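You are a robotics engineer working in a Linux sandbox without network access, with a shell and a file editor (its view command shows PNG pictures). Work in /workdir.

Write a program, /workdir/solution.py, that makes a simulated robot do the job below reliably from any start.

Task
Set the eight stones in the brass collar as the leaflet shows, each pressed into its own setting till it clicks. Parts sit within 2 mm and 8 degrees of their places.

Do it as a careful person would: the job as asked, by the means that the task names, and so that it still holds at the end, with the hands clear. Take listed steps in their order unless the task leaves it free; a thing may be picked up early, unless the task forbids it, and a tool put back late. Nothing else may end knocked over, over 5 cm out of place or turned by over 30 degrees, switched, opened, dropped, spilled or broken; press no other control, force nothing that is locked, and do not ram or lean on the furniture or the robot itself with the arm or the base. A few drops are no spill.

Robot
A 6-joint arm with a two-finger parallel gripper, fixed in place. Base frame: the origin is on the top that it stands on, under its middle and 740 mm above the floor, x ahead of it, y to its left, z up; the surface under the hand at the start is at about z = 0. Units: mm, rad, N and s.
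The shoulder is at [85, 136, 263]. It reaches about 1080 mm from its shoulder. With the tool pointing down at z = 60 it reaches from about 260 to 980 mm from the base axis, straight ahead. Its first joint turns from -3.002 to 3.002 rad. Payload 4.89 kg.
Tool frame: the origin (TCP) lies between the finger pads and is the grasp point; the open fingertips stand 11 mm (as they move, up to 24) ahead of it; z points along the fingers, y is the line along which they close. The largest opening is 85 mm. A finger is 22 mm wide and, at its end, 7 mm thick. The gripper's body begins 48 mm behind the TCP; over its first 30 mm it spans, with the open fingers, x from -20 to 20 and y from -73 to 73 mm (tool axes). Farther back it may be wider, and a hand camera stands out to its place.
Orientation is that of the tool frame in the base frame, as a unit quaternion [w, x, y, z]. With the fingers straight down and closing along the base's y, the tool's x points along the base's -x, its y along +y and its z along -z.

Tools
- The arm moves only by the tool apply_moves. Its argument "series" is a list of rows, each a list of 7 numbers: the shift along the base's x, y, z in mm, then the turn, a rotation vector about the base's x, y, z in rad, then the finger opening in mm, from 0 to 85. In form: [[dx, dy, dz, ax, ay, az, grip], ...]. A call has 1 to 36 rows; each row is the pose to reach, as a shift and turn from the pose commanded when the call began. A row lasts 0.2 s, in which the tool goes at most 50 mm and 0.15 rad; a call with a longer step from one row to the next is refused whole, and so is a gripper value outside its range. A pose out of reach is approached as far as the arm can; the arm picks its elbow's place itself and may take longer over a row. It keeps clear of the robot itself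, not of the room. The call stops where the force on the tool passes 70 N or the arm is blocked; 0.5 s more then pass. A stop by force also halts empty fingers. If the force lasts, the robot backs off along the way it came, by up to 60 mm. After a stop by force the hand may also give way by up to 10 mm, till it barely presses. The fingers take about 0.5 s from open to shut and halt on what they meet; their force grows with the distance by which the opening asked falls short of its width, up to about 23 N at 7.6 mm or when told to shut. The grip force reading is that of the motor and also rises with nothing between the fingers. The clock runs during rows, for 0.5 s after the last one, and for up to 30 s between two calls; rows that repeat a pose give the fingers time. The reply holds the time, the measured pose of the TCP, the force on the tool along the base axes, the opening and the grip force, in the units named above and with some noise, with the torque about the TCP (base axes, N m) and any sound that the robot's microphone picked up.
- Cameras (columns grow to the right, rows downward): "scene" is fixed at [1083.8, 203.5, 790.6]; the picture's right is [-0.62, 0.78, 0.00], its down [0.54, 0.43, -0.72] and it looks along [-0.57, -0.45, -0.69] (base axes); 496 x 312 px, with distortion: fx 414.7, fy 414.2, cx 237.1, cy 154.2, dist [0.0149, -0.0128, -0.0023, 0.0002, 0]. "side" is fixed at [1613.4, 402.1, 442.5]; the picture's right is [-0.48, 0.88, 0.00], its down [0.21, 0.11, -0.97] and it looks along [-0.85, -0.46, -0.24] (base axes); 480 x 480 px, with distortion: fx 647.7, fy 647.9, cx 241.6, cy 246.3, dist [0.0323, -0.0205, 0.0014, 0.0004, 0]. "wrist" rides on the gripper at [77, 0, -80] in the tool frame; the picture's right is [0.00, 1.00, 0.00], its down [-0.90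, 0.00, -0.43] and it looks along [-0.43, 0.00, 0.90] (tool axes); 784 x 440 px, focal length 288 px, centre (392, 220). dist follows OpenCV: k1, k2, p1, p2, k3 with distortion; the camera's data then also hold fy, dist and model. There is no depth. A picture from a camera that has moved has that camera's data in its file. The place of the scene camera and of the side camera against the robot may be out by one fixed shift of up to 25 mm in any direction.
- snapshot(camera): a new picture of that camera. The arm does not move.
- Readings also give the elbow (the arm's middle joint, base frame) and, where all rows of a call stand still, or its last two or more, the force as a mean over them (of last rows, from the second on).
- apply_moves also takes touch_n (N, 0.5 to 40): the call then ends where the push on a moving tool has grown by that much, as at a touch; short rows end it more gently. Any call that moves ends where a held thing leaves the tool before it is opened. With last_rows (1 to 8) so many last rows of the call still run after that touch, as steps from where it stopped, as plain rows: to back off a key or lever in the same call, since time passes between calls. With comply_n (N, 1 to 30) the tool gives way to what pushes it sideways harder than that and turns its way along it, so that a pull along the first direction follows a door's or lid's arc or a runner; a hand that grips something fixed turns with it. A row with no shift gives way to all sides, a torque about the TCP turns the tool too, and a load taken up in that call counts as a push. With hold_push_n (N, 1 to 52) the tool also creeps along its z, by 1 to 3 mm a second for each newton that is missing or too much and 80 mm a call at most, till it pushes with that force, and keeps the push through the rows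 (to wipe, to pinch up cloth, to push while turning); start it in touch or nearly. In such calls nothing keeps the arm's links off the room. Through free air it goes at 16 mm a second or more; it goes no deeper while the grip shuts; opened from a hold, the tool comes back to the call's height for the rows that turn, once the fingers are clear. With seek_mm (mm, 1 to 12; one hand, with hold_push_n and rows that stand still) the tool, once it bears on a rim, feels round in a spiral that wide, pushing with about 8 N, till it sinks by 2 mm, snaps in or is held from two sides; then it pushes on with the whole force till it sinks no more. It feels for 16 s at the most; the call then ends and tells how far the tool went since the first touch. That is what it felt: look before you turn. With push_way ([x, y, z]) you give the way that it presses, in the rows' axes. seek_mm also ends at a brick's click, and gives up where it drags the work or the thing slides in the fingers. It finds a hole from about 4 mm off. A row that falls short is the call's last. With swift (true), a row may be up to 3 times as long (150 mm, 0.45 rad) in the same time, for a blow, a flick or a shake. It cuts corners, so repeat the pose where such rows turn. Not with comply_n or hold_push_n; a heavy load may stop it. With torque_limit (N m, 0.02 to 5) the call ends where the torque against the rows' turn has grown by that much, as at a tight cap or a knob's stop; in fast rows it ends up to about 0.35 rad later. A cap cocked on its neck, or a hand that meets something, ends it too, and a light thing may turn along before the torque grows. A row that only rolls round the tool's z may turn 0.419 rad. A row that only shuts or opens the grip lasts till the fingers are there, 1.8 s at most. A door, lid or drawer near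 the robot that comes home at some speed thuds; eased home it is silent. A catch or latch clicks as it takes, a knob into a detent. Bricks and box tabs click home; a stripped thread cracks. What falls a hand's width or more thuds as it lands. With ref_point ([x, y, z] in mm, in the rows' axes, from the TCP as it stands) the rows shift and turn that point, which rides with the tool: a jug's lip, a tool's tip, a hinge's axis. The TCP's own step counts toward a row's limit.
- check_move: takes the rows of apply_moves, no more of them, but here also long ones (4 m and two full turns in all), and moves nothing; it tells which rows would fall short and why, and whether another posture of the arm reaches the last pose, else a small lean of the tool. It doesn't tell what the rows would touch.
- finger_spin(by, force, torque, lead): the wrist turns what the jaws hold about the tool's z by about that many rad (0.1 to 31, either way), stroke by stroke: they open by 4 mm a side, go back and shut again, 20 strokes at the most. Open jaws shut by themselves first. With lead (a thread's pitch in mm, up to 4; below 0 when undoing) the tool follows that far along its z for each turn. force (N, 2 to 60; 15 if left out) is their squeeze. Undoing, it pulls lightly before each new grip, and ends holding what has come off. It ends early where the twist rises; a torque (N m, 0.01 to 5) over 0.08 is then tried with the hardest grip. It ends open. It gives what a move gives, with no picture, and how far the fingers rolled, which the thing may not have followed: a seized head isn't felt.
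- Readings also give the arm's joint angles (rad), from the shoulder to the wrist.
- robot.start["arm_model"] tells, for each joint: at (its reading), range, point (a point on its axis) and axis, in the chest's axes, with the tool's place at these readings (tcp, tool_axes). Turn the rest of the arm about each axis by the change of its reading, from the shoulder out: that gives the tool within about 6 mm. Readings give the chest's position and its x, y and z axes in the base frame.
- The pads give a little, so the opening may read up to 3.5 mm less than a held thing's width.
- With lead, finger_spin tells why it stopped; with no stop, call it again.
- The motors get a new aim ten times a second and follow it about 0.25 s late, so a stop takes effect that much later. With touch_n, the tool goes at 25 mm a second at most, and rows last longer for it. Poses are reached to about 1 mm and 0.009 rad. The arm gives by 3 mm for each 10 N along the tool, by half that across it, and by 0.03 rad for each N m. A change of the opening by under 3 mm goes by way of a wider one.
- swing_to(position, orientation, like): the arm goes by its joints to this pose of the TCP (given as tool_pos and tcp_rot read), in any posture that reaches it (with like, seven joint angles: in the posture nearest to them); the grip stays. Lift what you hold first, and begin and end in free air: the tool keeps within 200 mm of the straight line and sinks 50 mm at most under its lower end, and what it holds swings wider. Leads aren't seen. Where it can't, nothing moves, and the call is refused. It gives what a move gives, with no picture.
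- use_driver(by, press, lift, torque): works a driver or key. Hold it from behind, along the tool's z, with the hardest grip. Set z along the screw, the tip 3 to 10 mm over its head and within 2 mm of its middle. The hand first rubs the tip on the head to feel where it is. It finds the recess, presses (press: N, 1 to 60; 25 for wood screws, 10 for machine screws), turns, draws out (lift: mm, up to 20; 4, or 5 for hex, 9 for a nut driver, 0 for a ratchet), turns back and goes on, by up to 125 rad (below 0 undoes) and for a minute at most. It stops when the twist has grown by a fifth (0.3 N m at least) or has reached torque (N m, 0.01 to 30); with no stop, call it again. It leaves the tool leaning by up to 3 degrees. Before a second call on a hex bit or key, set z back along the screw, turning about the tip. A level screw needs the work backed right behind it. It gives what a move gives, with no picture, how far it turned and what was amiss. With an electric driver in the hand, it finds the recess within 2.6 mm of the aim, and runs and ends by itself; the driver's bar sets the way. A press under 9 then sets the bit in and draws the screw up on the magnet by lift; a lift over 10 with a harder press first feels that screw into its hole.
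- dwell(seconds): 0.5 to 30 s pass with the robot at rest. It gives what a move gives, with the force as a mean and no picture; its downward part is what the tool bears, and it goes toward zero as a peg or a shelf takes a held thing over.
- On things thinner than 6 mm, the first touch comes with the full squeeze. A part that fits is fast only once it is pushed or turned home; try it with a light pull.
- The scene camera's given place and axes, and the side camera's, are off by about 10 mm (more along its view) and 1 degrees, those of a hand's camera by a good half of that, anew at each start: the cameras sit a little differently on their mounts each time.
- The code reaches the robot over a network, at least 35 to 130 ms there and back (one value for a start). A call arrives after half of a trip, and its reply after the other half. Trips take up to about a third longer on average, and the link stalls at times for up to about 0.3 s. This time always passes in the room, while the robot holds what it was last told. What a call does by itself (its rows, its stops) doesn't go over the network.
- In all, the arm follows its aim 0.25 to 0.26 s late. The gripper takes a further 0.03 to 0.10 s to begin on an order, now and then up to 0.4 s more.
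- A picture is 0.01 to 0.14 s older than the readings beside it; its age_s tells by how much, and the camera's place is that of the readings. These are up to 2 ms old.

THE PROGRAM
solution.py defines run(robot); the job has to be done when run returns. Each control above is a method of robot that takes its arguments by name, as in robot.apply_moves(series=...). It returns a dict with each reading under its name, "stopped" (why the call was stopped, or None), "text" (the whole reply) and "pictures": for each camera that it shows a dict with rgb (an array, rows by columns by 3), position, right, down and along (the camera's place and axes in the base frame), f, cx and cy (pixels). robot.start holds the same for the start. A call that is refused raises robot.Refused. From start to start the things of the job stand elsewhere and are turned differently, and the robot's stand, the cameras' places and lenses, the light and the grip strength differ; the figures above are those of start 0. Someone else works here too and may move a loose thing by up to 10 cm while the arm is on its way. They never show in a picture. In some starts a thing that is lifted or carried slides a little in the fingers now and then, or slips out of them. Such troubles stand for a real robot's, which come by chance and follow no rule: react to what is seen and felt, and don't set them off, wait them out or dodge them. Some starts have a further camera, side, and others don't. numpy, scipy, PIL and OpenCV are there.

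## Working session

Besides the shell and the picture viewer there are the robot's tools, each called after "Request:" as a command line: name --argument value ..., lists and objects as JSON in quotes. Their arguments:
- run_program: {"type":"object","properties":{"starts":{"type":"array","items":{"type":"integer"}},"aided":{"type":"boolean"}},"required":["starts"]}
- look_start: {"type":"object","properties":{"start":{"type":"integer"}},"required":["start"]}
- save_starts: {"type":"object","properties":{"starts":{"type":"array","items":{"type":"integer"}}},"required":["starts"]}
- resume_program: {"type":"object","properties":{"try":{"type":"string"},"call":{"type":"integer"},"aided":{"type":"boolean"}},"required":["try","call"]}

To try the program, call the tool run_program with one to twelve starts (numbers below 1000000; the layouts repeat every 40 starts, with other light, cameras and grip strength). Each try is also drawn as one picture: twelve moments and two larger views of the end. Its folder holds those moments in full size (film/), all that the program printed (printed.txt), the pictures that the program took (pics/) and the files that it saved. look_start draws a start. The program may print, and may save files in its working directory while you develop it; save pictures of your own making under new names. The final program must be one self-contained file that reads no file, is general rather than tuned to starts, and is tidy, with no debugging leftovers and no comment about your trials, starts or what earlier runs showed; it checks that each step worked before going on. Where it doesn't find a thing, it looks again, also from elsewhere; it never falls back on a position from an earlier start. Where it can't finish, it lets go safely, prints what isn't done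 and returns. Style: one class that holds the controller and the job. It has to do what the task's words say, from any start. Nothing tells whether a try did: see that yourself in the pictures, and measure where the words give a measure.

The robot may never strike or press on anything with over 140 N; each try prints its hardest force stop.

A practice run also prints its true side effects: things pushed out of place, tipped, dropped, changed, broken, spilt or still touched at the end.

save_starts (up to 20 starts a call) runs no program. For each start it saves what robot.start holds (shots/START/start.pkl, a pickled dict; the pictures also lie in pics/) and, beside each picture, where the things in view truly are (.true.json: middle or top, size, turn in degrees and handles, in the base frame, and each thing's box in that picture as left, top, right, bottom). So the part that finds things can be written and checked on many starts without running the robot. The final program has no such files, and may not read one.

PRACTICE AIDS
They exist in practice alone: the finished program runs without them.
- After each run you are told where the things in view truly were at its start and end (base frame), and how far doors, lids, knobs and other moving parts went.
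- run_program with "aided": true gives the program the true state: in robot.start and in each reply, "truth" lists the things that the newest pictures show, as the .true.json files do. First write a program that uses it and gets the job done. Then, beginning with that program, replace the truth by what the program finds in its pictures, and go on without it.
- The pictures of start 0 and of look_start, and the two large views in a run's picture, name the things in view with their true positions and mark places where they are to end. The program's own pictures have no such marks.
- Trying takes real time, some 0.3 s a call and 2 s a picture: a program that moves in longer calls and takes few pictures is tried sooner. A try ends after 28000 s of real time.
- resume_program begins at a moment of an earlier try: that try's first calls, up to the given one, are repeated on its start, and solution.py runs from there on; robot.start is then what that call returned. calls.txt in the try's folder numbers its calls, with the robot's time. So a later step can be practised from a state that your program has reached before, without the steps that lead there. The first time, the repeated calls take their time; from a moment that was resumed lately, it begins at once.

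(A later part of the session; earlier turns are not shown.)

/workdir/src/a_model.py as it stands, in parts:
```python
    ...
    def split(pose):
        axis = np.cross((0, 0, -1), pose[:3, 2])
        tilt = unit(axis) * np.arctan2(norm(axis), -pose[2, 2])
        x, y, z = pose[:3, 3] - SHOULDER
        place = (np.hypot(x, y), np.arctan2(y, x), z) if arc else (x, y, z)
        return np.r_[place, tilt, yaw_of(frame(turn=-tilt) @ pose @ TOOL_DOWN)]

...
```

```bash
cd /workdir; head -12 runs/049_start1077/printed.txt; head -5 runs/049_start1077/calls.txt | cut -c1-220; ls runs/049_start1077/pics | wc -l; ls runs/049_start1077/pics | grep png | head -70 | tr '\n' ' '
```

```text
Trouble: the coral stone did not click
Trouble: the grip on the coral stone failed
Trouble while getting the hand free: stopped in row 2: the held thing left the tool
Trouble: the grip on the coral stone failed
Trouble: the grip on the coral stone failed
Trouble while getting the hand free: stopped in row 2: the held thing left the tool
Trouble: the grip on the coral stone failed
Trouble: stopped in row 3: the held thing left the tool
Trouble: the fingers met something beside the coral stone
Trouble: the coral stone is no longer where it was
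Trouble: the grip on the coral stone failed
Trouble: the coral stone did not click
1 2.9 s check_move
2 7.8 s apply_moves
3 9.2 s apply_moves
4 10.0 s apply_moves
5 10.1 s snapshot
826
000_scene.png 000_side.png 000_wrist.png 006_wrist.png 011_wrist.png 015_wrist.png 020_wrist.png 024_wrist.png 029_wrist.png 033_wrist.png 038_wrist.png 042_wrist.png 047_wrist.png 052_wrist.png 056_wrist.png 061_wrist.png 078_wrist.png 093_wrist.png 097_wrist.png 1029_wrist.png 102_wrist.png 1033_wrist.png 1037_wrist.png 1050_wrist.png 1082_wrist.png 1086_wrist.png 1090_wrist.png 1105_wrist.png 1138_wrist.png 1142_wrist.png 1146_wrist.png 1161_wrist.png 1194_wrist.png 1198_wrist.png 1202_wrist.png 120_wrist.png 1214_wrist.png 1248_wrist.png 1252_wrist.png 1256_wrist.png 1270_wrist.png 1302_wrist.png 1306_wrist.png 1310_wrist.png 1325_wrist.png 1360_wrist.png 1364_wrist.png 1368_wrist.png 1382_wrist.png 1416_wrist.png 1420_wrist.png 1424_wrist.png 1436_wrist.png 1469_wrist.png 146_wrist.png 1473_wrist.png 1477_wrist.png 1490_wrist.png 150_wrist.png 1526_wrist.png 1530_wrist.png 1534_wrist.png 1546_wrist.png 155_wrist.png 1581_wrist.png 1585_wrist.png 1589_wrist.png 1601_wrist.png 1635_wrist.png 1639_wrist.png 
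```

View /workdir/runs/049_start1077/film.png

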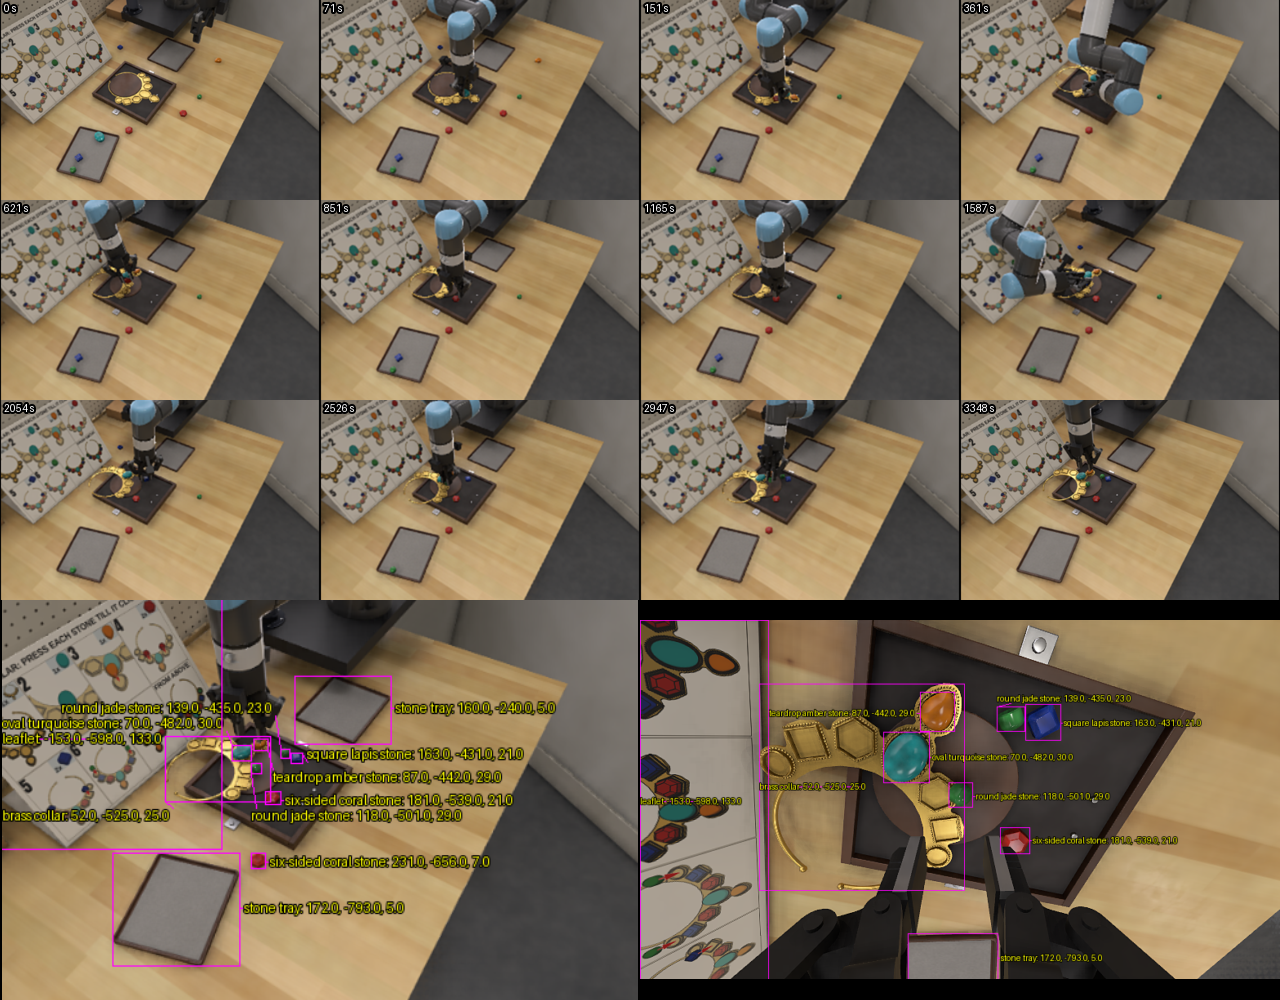

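```bash
cd /workdir; python3 - <<'EOF'
import glob, cv2, numpy as np
d='runs/049_start1077'
fs=sorted(glob.glob(d+'/pics/*_wrist.png'), key=lambda f:int(f.split('/')[-1].split('_')[0]))
t={int(l.split()[0]):l.split()[1] for l in open(d+'/calls.txt') if l[0].isdigit()}
sel=[f for f in fs if 140<=int(f.split('/')[-1].split('_')[0])<=400][:20]
ims=[]
for f in sel:
    n=int(f.split('/')[-1].split('_')[0]); im=cv2.imread(f)[:,130:660]; im=cv2.resize(im,None,fx=0.8,fy=0.8,interpolation=cv2.INTER_AREA)
    cv2.putText(im,f'{n} {t.get(n)}s',(4,18),0,0.6,(0,255,255),2); ims.append(im)
while len(ims)%4: ims.append(np.zeros_like(ims[0]))
cv2.imwrite('dev/f1077.png',np.vstack([np.hstack(ims[i:i+4]) for i in range(0,len(ims),4)]))
EOF
```

```text
(no output)
```

View /workdir/dev/f1077.png

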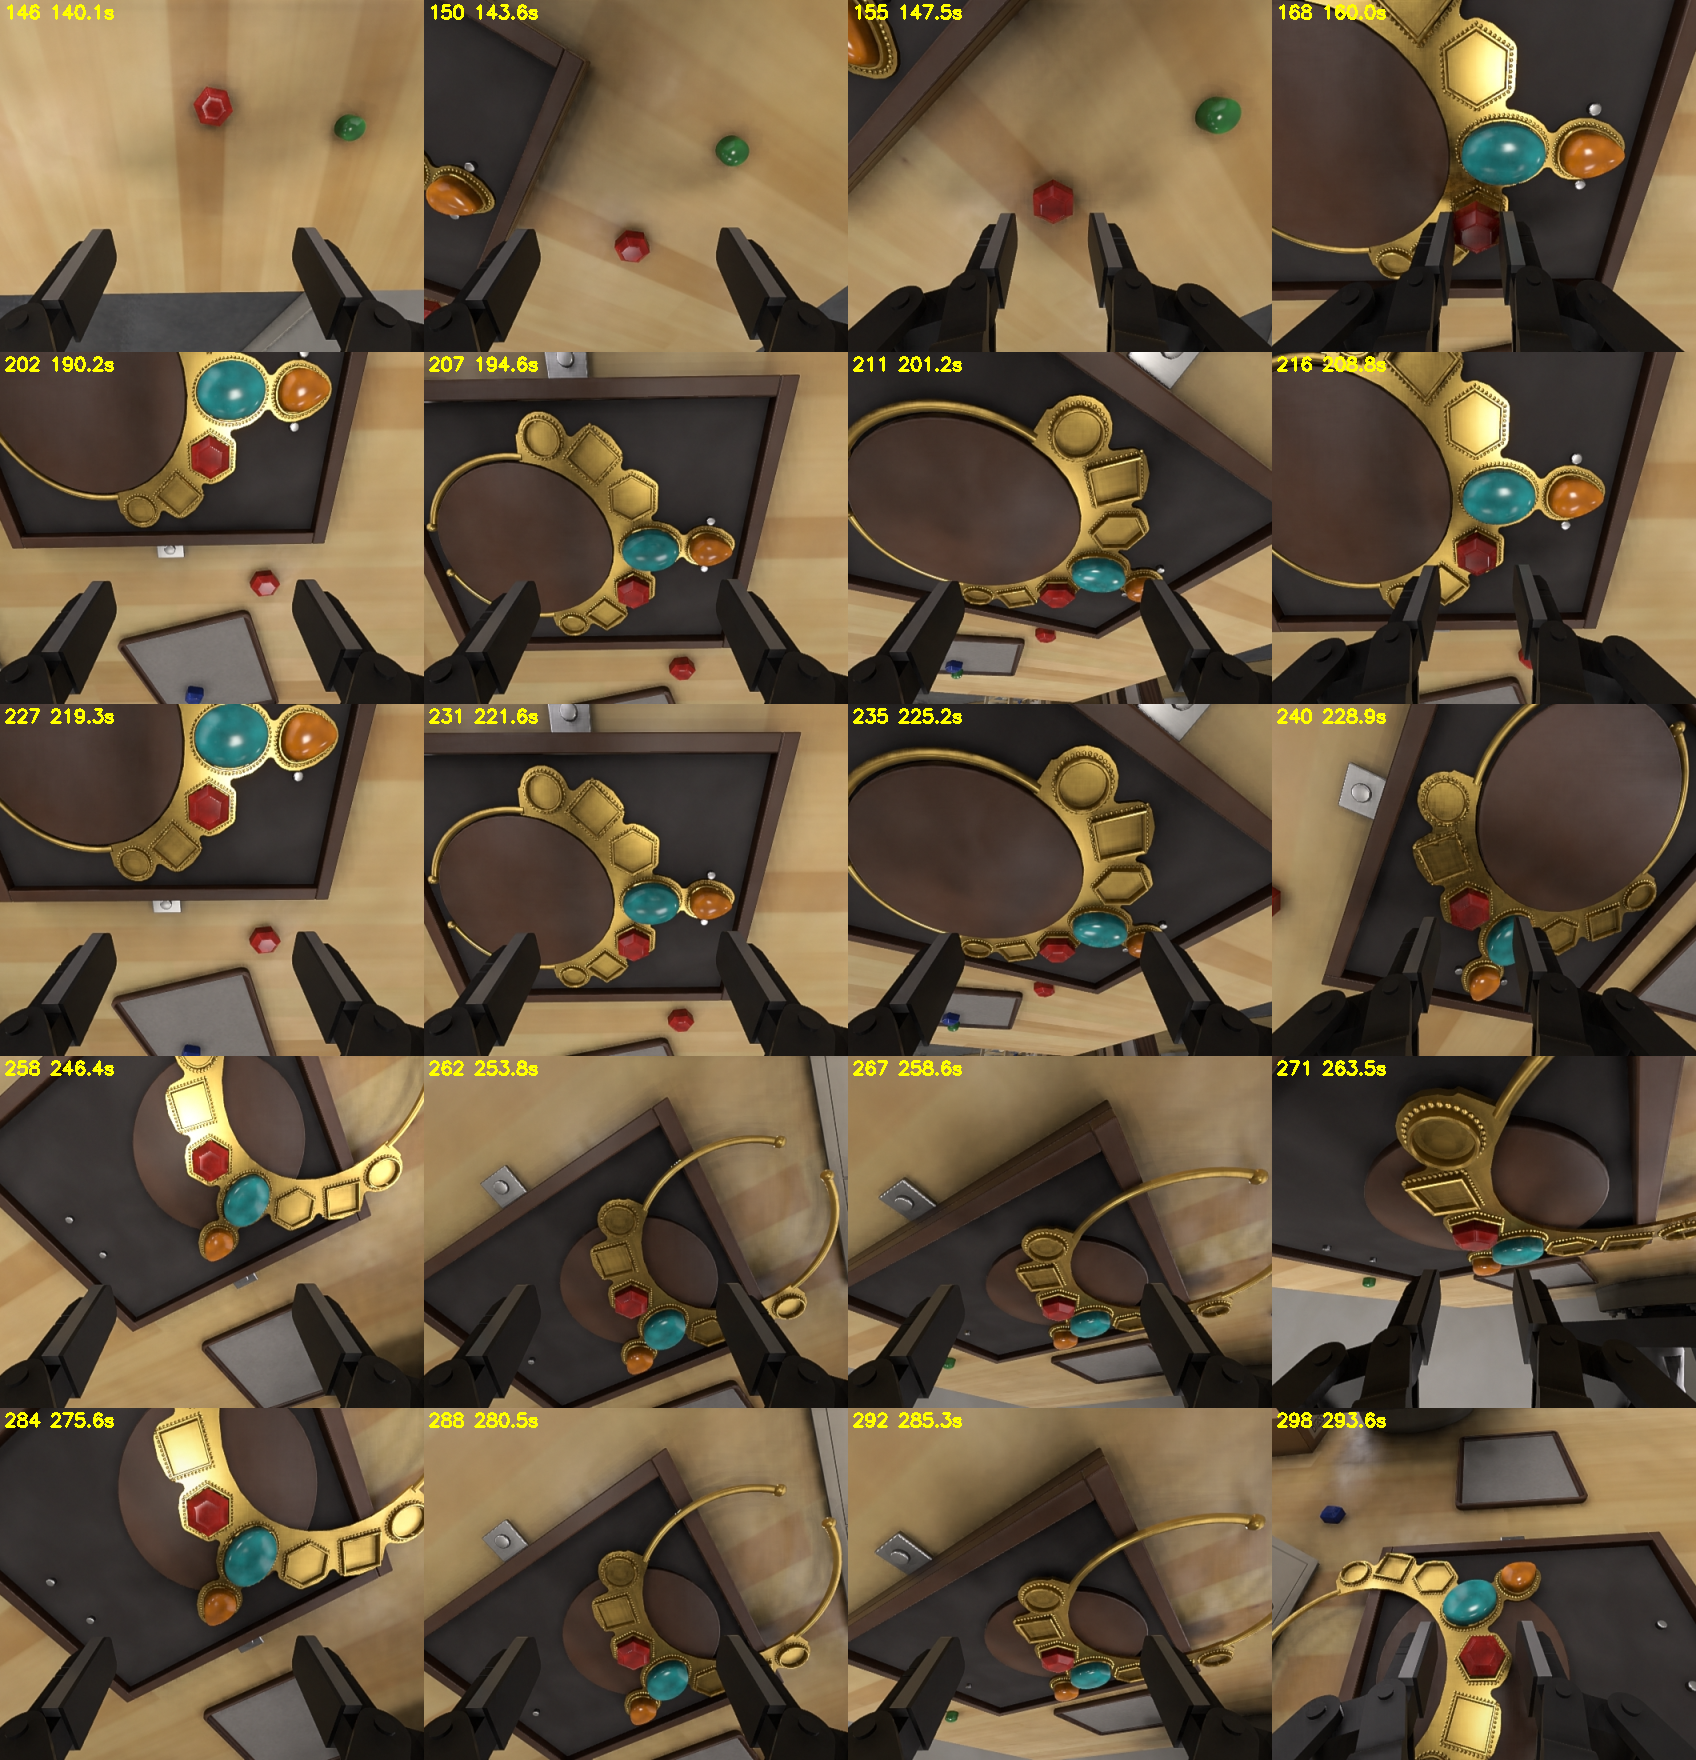

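```bash
cd /workdir; sed -n 112,146p runs/049_start1077/calls.txt | tr '\n' ';'; echo; sed -n 155,205p runs/049_start1077/calls.txt | tr '\n' ';'; echo; cat src/d_debug.py; cat src/build.sh; ls runs/049_start1077
```

```text
112 109.4 s apply_moves;113 111.2 s apply_moves;114 112.4 s apply_moves;115 112.5 s check_move;116 113.3 s apply_moves;117 114.1 s apply_moves;118 115.3 s apply_moves;119 116.0 s apply_moves;120 116.8 s apply_moves;121 117.6 s apply_moves;122 118.8 s apply_moves;123 118.9 s check_move;124 121.0 s apply_moves;125 122.5 s apply_moves;126 122.6 s snapshot;127 122.9 s check_move;128 125.0 s apply_moves;129 125.8 s apply_moves;130 125.9 s snapshot;131 126.6 s check_move;132 127.8 s apply_moves;133 128.6 s apply_moves;134 128.7 s snapshot;135 129.3 s check_move;136 130.1 s apply_moves;137 131.5 s apply_moves;138 132.8 s apply_moves;139 134.2 s apply_moves;140 135.4 s apply_moves;141 135.6 s check_move;142 136.3 s apply_moves;143 138.4 s apply_moves;144 139.2 s apply_moves;145 140.0 s apply_moves;146 140.1 s snapshot;
155 147.5 s apply_moves;156 148.3 s apply_moves;157 150.7 s apply_moves;158 151.9 s apply_moves;159 152.0 s check_move;160 152.8 s apply_moves;161 154.1 s apply_moves;162 155.2 s apply_moves;163 156.0 s apply_moves;164 156.8 s apply_moves;165 157.6 s apply_moves;166 158.4 s apply_moves;167 159.2 s apply_moves;168 160.0 s apply_moves;169 160.8 s apply_moves;170 161.6 s apply_moves;171 162.7 s apply_moves;172 163.5 s apply_moves;173 163.6 s check_move;174 165.0 s apply_moves;175 166.0 s apply_moves;176 166.8 s apply_moves;177 166.9 s snapshot;178 167.1 s check_move;179 168.4 s apply_moves;180 169.2 s apply_moves;181 169.3 s snapshot;182 170.7 s check_move;183 172.7 s apply_moves;184 173.5 s apply_moves;185 173.7 s snapshot;186 175.3 s check_move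;187 177.2 s apply_moves;188 178.0 s apply_moves;189 178.1 s snapshot;190 179.6 s check_move;191 180.8 s apply_moves;192 182.3 s apply_moves;193 183.7 s apply_moves;194 184.8 s apply_moves;195 185.6 s apply_moves;196 185.7 s check_move;197 187.1 s apply_moves;198 187.9 s apply_moves;199 188.0 s snapshot;200 188.2 s check_move;201 189.4 s apply_moves;202 190.2 s apply_moves;203 190.3 s snapshot;204 191.7 s check_move;205 193.7 s apply_moves;


# ---- development only
import time, pickle, functools, traceback
np.set_printoptions(suppress=True, linewidth=220, precision=2)
LOG = []
def P(T): return f"[{T[0,3]:.1f} {T[1,3]:.1f} {T[2,3]:.1f} yaw {np.degrees(yaw_of(T)):.1f} tilt {np.degrees(tilt_of(T)):.1f}]"
_fit, _refit, _measure, _way, FITS, TRUTH = fit_stone, refit_stone, stone_poses, likeliest_pose, [], [None]
def true_of(kind, pose):
    c = apply(pose, (0, 0, 6.5)); ts = [t for t in TRUTH[0] or [] if kind in t['name']]
    if not ts: return ''
    t = min(ts, key=lambda t: norm(np.array(t['centre']) - c))
    return f"| err {(c - t['centre']).round(1)} tilt {t['tilt']}" + (' WRONG' if abs(t['tilt'] - np.degrees(tilt_of(pose))) > 25 else '')
def fit_stone(kind, views, pose, sigma, *a, **k):
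    r = _fit(kind, views, pose, sigma, *a, **k); FITS.append(r); return r
def refit_stone(kind, views, pose, floors):
    n = len(FITS); r = _refit(kind, views, pose, floors); LOG[-1]['fit'] = (kind, r[0])
    print(f"      refit {kind} n={len(views)} {P(r[0])} q {FITS[-1][1]:.2f} (free z {underside(kind, FITS[n][0]):.1f} tilt {np.degrees(tilt_of(FITS[n][0])):.0f} q {FITS[n][1]:.2f}) {true_of(kind, r[0])}"); return r
def stone_poses(kind, views, place):
    FITS.clear(); t0 = time.process_time(); r = _measure(kind, views, place)
    print(f"      MEASURE {kind}", *[f"tilt {np.degrees(tilt_of(p)):.0f} q {[q for f, q in FITS if f is p][0]:.2f}" for p in r], f"{time.process_time()-t0:.1f}s"); return r
def likeliest_pose(kind, views, poses, floors):
    FITS.clear(); r = _way(kind, views, poses, floors); k = len(views) + 2; LOG[-1]['way'] = (kind, poses, floors)
    print("      WAY", floors, *[f"[tilt {np.degrees(tilt_of(f[0][0])):.0f} z {underside(kind, f[0][0]):.1f} q {np.array([q for _, q in f[1:-1]])}]" for f in (FITS[i:i+k] for i in range(0, len(FITS), k))]); return r
class Dbg(CollarSetter):
    t = 0; n = 0; truth = None
    def listen(self, reply):
        self.t = reply.get('t', self.t); self.truth = TRUTH[0] = reply.get('truth', self.truth)
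        if reply.get('heard') or reply.get('stopped'): print(f"   t={self.t} heard {reply.get('heard')} stop {(reply.get('stopped') or '')[:60]} z {reply['tool_pos'][2]} F {reply['force']} op {reply['opening']}")
        if 'out of reach' in reply['text']: print('   SHORT', reply['text'][:400].replace(chr(10), ' '), P(self.aim))
        return super().listen(reply)
    def look(self):
        v = super().look(); self.n += 1
        LOG.append(dict(t=self.t, rgb=cv2.imencode('.png', v.rgb.astype(np.uint8))[1], given=v.given, lens=v.lens, opening=self.opening, mount=self.mount, holder=self.holder, collar=self.collar, board=self.board, leaflet=self.leaflet, caller=traceback.extract_stack()[-2].name + '/' + traceback.extract_stack()[-3].name,
                        held=self.held and (self.held.kind, self.held.pose.copy()), done=[s.done for s in self.settings], truth=self.truth, bias=self.bias))
        print(f"    look #{self.n-1} t={self.t} {LOG[-1]['caller']} tool {self.tool[:3,3]}")
        return v
    def steer(self, goal, *a):
        super().steer(goal, *a); print(f"        steer off {(self.tool-goal)[:3,3]} aim {(self.aim-goal)[:3,3]} F {self.force}")
    def calibrate(self, v):
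        r = super().calibrate(v); print(len(r), 'mount', self.mount[:3,3], turn_between(np.eye(4), self.mount)*1000, 'collar', P(self.collar)); return r
    def fit_holder(self, v):
        super().fit_holder(v); print('holder', (inv(CAMERA) @ self.holder)[:3, 3])
    def find_leaflet_and_stones(self, v):
        super().find_leaflet_and_stones(v); print('leaflet', P(self.leaflet), self.leaflet_half, P(inv(self.board)@self.leaflet), [(s.kind, s.place[:2].round().tolist(), round(float(s.trust),2)) for s in self.spots])
    def track_collar(self, v, *a):
        old = self.collar; super().track_collar(v, *a); print(f"      collar {P(self.collar)} moved", [ (apply(self.collar,p)-apply(old,p))[:2].round(1).tolist() for p in ((0,70),(70,-5),(-70,-5))])
    def grasps(self, stone):
        t0 = time.process_time(); r = super().grasps(stone)
        if r: g = min(r, key=lambda g: g.cost); print(f"      grasps {len(r)} best cost {g.cost:.1f} ready {g.ready} open {g.opening-g.grip.width:.1f} lean {np.degrees(np.pi-tilt_of(g.tool)):.0f} {time.process_time()-t0:.1f}s")
        return r
    def ground(self, centre, stone=None):
        g = super().ground(centre, stone)
        if stone: LOG[-1]['ground'] = (g.centre, g.maps[0.5].astype(np.float16), stone.kind, stone.pose)
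        return g
    def pick(self, stone, g):
        print(f"   t={self.t} PICK cost {g.cost:.1f} ready {g.ready} cramped {g.cramped} lean {np.degrees(np.pi-tilt_of(g.tool)):.0f} tilt {np.degrees(tilt_of(stone.pose)):.0f}")
        try: super().pick(stone, g)
        except RuntimeError: print(f"      pick failed: op {self.opening} width {g.grip.width:.1f} off {(self.tool-g.tool)[:3,3]}"); raise
        print(f"   t={self.t} held {self.held.pose[:3,3]} op {self.opening} width {self.held.width:.1f}")
    def settle(self, goal, *a):
        before = (self.tool-goal)[:3,3]; n = self.calls; super().settle(goal, *a)
        print(f"        settle {before} -> {(self.tool-goal)[:3,3]} aim {(self.aim-goal)[:3,3]} in {self.calls-n} bias {self.bias}")
    calls = 0
    def follow(self, *a, **k):
        self.calls += 1; return super().follow(*a, **k)
    def set_grip(self, o):
        super().set_grip(o); print(f"        grip {o:.1f} -> {self.opening} z {self.tool[2,3]:.1f} F {self.force}")
    def check_hold(self, v):
        old = self.held.pose; r = super().check_hold(v); print(f"      HOLD {self.held.kind} {r} moved {(self.held.pose-old)[:3,3]} turn {np.degrees(turn_between(old, self.held.pose)[2]):.1f} q {FITS[-1][1]:.2f}"); return r
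    def press(self, s):
        super().press(s); print(f"   t={self.t} PRESS {s.kind} -> {s.done}")
    def nudge(self, s):
        print(f"   t={self.t} NUDGE"); super().nudge(s)
    def put_aside(self):
        print(f"   t={self.t} ASIDE"); super().put_aside(); print(f"      aside lean {np.degrees(np.pi-tilt_of(self.tool)):.0f}")
    def attempt(self, step, *a):
        def watched(*a):
            try: step(*a)
            except (RuntimeError, self.robot.Refused): raise
            except Exception: print('Trouble BUG', traceback.format_exc()); raise
        return super().attempt(watched, *a)
    def set_stone(self, kind):
        print(f"== t={self.t} {kind} clicks {self.clicks}"); super().set_stone(kind)
class Quiet:
    """keeps the tool's reply short: the details go to a file"""
    def __init__(self): self.f = open('detail.txt', 'w')
    def __call__(self, *a):
        text = ' '.join(str(x) for x in a); self.f.write(text + chr(10)); self.f.flush()
        if text.startswith(('END', 'All eight', 'Not set')): _print(text[:110])
_print, CLASS = print, [Dbg]
def run(robot):
    global print
    print = Quiet()
    cm = robot.check_move
    def check_move(**k):
        r = cm(**k)
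        if 'fall short' in r['text']: print('        CHECK', r['text'][:230].replace(chr(10), ' '))
        return r
    try: robot.check_move = check_move
    except Exception as e: print('no hook', e)
    d = CLASS[0](robot)
    try: d.run()
    finally:
        print('END t', d.t, 'clicks', d.clicks, 'looks', d.n)
        for k in range(0, len(LOG), 60): pickle.dump(LOG[k:k+60], open(f'log{k//60:02}.pkl', 'wb'))
#!/bin/sh
cd /workdir/src
if [ "$1" = final ]; then cat a_model.py b_vision.py c_job.py > ../solution.py; else cat a_model.py b_vision.py c_job.py d_debug.py $1 > ../solution.py; fi
python -m py_compile ../solution.py && rm -rf ../__pycache__
calls.txt
film
film.png
pics
printed.txt
solution.py
```

```bash
cd /workdir; grep -h -o "heard[^|]*" runs/*/printed.txt | sed 's/[0-9.]\+/N/g' | cut -c1-140 | sort | uniq -c | sort -rn | head -30; cat dev/tr.sh
```

```text
      8 heard None stop stopped in row N: the force on the tool changed by as much a z N F [N, N, N] op N
      5 heard None stop stopped in row N: the force on the tool changed by as much a z N F [-N, -N, N] op N
      4 heard None stop stopped in row N: the force on the tool changed by as much as was aske z N F [-N -N  N] op N
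      3 heard': 'snap'}
      3 heard': 'pop'}
      3 heard snap stop  z N F [N, -N, N] op N
      3 heard snap stop  z N F [-N, N, N] op N
      2 heard snap stop  z N F [N, N, N] op N
      2 heard snap stop  z N F [-N, -N, N] op N
      2 heard snap stop  z N F [-N, -N, -N] op N
      2 heard snap stop  z N F [ N -N  N] op N
      2 heard None stop stopped in row N: the held thing left the tool; the commande z N F [-N, N, N] op N
      2 heard None stop stopped in row N: the force on the tool changed by as much as was aske z N F [-N -N -N] op N
      2 heard None stop stopped in row N: the force on the tool changed by as much as was aske z N F [ N -N  N] op N
      2 heard None stop stopped in row N: the force on the tool changed by as much as was aske z N F [ N  N -N] op N
      2 heard None stop stopped in row N: the force on the tool changed by as much a z N F [N, -N, N] op N
      1 heard snap stop  z N F [N, N, -N] op N
      1 heard snap stop  z N F [N, -N, -N] op N
      1 heard snap stop  z N F [N N N] op N
      1 heard snap stop  z N F [-N, N, -N] op N
      1 heard snap stop  z N F [-N -N  N] op N
      1 heard snap stop  z N F [-N -N  N ] op N
      1 heard snap stop  z N F [-N  N  N] op N
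      1 heard snap stop  z N F [ N -N -N] op N
      1 heard snap stop  z N F [ N -N  -N] op N
      1 heard None stop stopped in row N: the held thing left the tool; the commanded pose is z N F [-N -N -N] op N
      1 heard None stop stopped in row N: the held thing left the tool; the commanded pose is z N F [-N  N  N ] op N
      1 heard None stop stopped in row N: the held thing left the tool; the commanded pose is  z N F [-N -N  N] op N
      1 heard None stop stopped in row N: the held thing left the tool; the commanded pose is  z N F [-N  N -N] op N
      1 heard None stop stopped in row N: the held thing left the tool; the commande z N F [N, -N, N] op N
#!/bin/sh
# only the unusual lines of some runs
for d in /workdir/runs/$1*; do echo "#### $(basename $d) checks $(grep -c CHECK $d/detail.txt) picks $(grep -c PICK $d/detail.txt) asides $(grep -c ASIDE $d/detail.txt) $(grep 'mount' $d/detail.txt | cut -c1-3) $(grep '^leaflet' $d/detail.txt | grep -o '\] [0-9.]* \[')"
grep "Trouble\|WRONG\|NUDGE\|-> False$\|SHORT\|HOLD [a-z]* False\|pick failed\|heard [^Ns]\|passed its limit\|something\|Not set\|cramped True\|left the\|slip" $d/detail.txt | cut -c1-${2:-170} | head -${3:-25}; done
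```

```bash
cd /workdir; sed -n 146,159p runs/049_start1077/calls.txt | tr '\n' ';'; cat > solution.py <<'EOF'
def run(robot):
    s = robot.start
    print({k: s.get(k) for k in ("t", "heard", "tool_pos", "force", "opening", "stopped")})
EOF
```

```text
146 140.1 s snapshot;147 140.9 s apply_moves;148 141.7 s apply_moves;149 142.8 s apply_moves;150 143.6 s apply_moves;151 144.3 s apply_moves;152 145.1 s apply_moves;153 145.9 s apply_moves;154 146.7 s apply_moves;155 147.5 s apply_moves;156 148.3 s apply_moves;157 150.7 s apply_moves;158 151.9 s apply_moves;159 152.0 s check_move;
```

Request:
resume_program --try "049_start1077" --call 157

```text
start 1077: the program ran to its end; ended at 151 s after 0 calls; force stops 0; side effects: none; picture: runs/050_start1077/film.png
truly, at the start (base frame, mm): oval turquoise stone middle [165.0, -732.0, 11.0], turned 73.0 degrees; teardrop amber stone middle [349.0, -174.0, 7.0], turned -45.0 degrees; six-sided coral stone middle [355.0, -495.0, 7.0], turned 140.0 degrees; six-sided coral stone middle [231.0, -656.0, 7.0], turned 67.0 degrees; square lapis stone middle [158.0, -826.0, 11.0], turned -62.0 degrees; square lapis stone middle [-57.0, -323.0, 7.0], turned 35.0 degrees; round jade stone middle [171.0, -866.0, 11.0], turned 104.0 degrees; round jade stone middle [370.0, -395.0, 7.0], turned 131.0 degrees; brass collar middle [147.0, -500.0, 17.0], turned 90.0 degrees; stone tray middle [160.0, -240.0, 5.0], turned 90.0 degrees
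truly, at the end (base frame, mm): oval turquoise stone middle [194.0, -500.0, 23.0], turned 91.0 degrees; teardrop amber stone middle [237.0, -500.0, 23.0], turned 91.0 degrees; six-sided coral stone middle [181.0, -537.0, 23.0], turned 89.0 degrees; six-sided coral stone middle [231.0, -656.0, 7.0], turned 67.0 degrees; square lapis stone middle [158.0, -826.0, 11.0], turned -62.0 degrees; square lapis stone middle [-57.0, -323.0, 7.0], turned 35.0 degrees; round jade stone middle [171.0, -866.0, 11.0], turned 104.0 degrees; round jade stone middle [370.0, -395.0, 7.0], turned 131.0 degrees; brass collar middle [147.0, -500.0, 17.0], turned 90.0 degrees; stone tray middle [172.0, -793.0, 5.0], turned 107.0 degrees; stone tray middle [160.0, -240.0, 5.0], turned 90.0 degrees; leaflet middle [-153.0, -598.0, 133.0], turned 87.0 degrees
{'t': 150.7, 'heard': 'snap', 'tool_pos': [181.0, -537.2, 44.1], 'force': [-0.1, 0.1, 0.5], 'opening': 33.5, 'stopped': None}
```

```bash
cd /workdir; cp dev/solution_final_v6.py solution.py; grep -n "^def \|^class \|^[A-Z_]* = " src/b_vision.py | cut -c1-150; sed -n '/^def collar_edges/,/^def [a-z_]*(/p' src/b_vision.py; sed -n '/^def match_board/,/^def [a-z_]*(/p' src/b_vision.py; grep -n "SEAT_Z\b.*=\|BEZEL_Z.*=\|NECK_Z.*=\|STONE_HEIGHT.*=\|GIRDLE_Z.*=" src/a_model.py | head
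```

```text
5:STONE_TINTS = {
12:OTHER_TINTS = {
17:VIEW_SLIP = 0.6                         # pixels by which a view may disagree with the others
18:FREE_STONE = (4, 4, 4, 0.2, 0.2, 0.5)   # shifts and turns by which a guess at a stone's pose may be out
21:def cue_tables():
31:CUES = cue_tables()
34:def make_view(picture, mount=None, opening=None, holder=CAMERA):
56:def project(view, points, camera=None):
61:def onto_plane(view, pixel, z):
66:def cover(view, solids, grow=0):
75:def sample(image, pixels, kind=cv2.INTER_LINEAR):
80:def in_sight(hidden, pixels):
86:def tidy_mask(mask, gaps, specks):
91:def colour_cue(view, kind):
102:def rim_mask(view):
108:def stone_mask(view):
112:def carve(views, masks, hidden, points):
121:def find_edges(view, pixels, normals, cue, reach):
140:def misfit(view, points, edges, normals, camera=None):
144:def silhouette(view, solid):
157:def fit_stone(kind, views, pose, sigma, reaches=(5, 2.5, 2), axes=np.eye(4)):
191:def refit_stone(kind, views, pose, floors):
204:def stone_poses(kind, views, place):
221:def underside_edge(kind, view, pose):
233:def likeliest_pose(kind, views, poses, floors):
248:def on_tray(view, solid):
254:def collar_edges(view, collar, reach, hidden):
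264:def match_board(view, centre, span, yaws, step):
289:def leaflet_card(half=LEAFLET_HALF):
294:def match_leaflet(views, board):
319:def colour_patches(view, kind, hidden):
def collar_edges(view, collar, reach, hidden):
    """Points of the collar's outline, where they are seen, and the outline's normals there."""
    pixels = project(view, apply(collar, OUTLINE))
    along = project(view, apply(collar, OUTLINE + 0.1 * OUTLINE_NORMALS[:, ::-1] * (-1, 1))) - pixels
    normals = unit(along)[:, ::-1] * (-1, 1)
    edges, strength = find_edges(view, pixels, normals, view.light, reach)
    use = in_sight(hidden, pixels) & (strength > 0.08)
    return OUTLINE[use], edges[use], normals[use]


def match_board(view, centre, span, yaws, step):
def match_board(view, centre, span, yaws, step):
    """The likeliest pose of the board within a square of the table, and its score from 0 to 1."""
    def detail(image):
        return cv2.GaussianBlur(image, (0, 0), 0.8) - cv2.GaussianBlur(image, (0, 0), 30 / step)

    spots = grid(span + 150, step) + centre
    pixels = project(view, apply(frame((0, 0, SEAT_Z)), spots))
    seen = in_sight(view.hand, pixels)
    top = sample(np.dstack([view.light, -2.5 * view.tint[..., 1]]), pixels)
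    top[~seen] = np.median(top[seen], axis=0) if seen.any() else 0
    top = detail(top)
    square = grid(150, step)
    half = len(square) // 2
    usable = cv2.blur(seen.astype(np.float32), (half, half))[half:, half:] > 0.6
    best = 0.0, np.eye(4)
    for yaw in yaws:
        template = np.ascontiguousarray(look_up(BOARD, BOARD_STEP, apply(spun(-yaw), square))[..., 1:])
        score = cv2.matchTemplate(top, detail(template), cv2.TM_CCOEFF_NORMED)
        score *= usable[:len(score), :len(score)]
        row, column = np.unravel_index(score.argmax(), score.shape)
        if score[row, column] > best[0]:
            best = score[row, column], level(*(spots[row, column] - square[0, 0]), 0, yaw)
    return best


def leaflet_card(half=LEAFLET_HALF):
114:FELT_Z, SEAT_Z, NECK_Z, BEZEL_Z, WALL_Z = 14.0, 16.4, 19.2, 20.2, 21.8
116:STONE_HEIGHT, GIRDLE_Z = 13.1, 4.8
```

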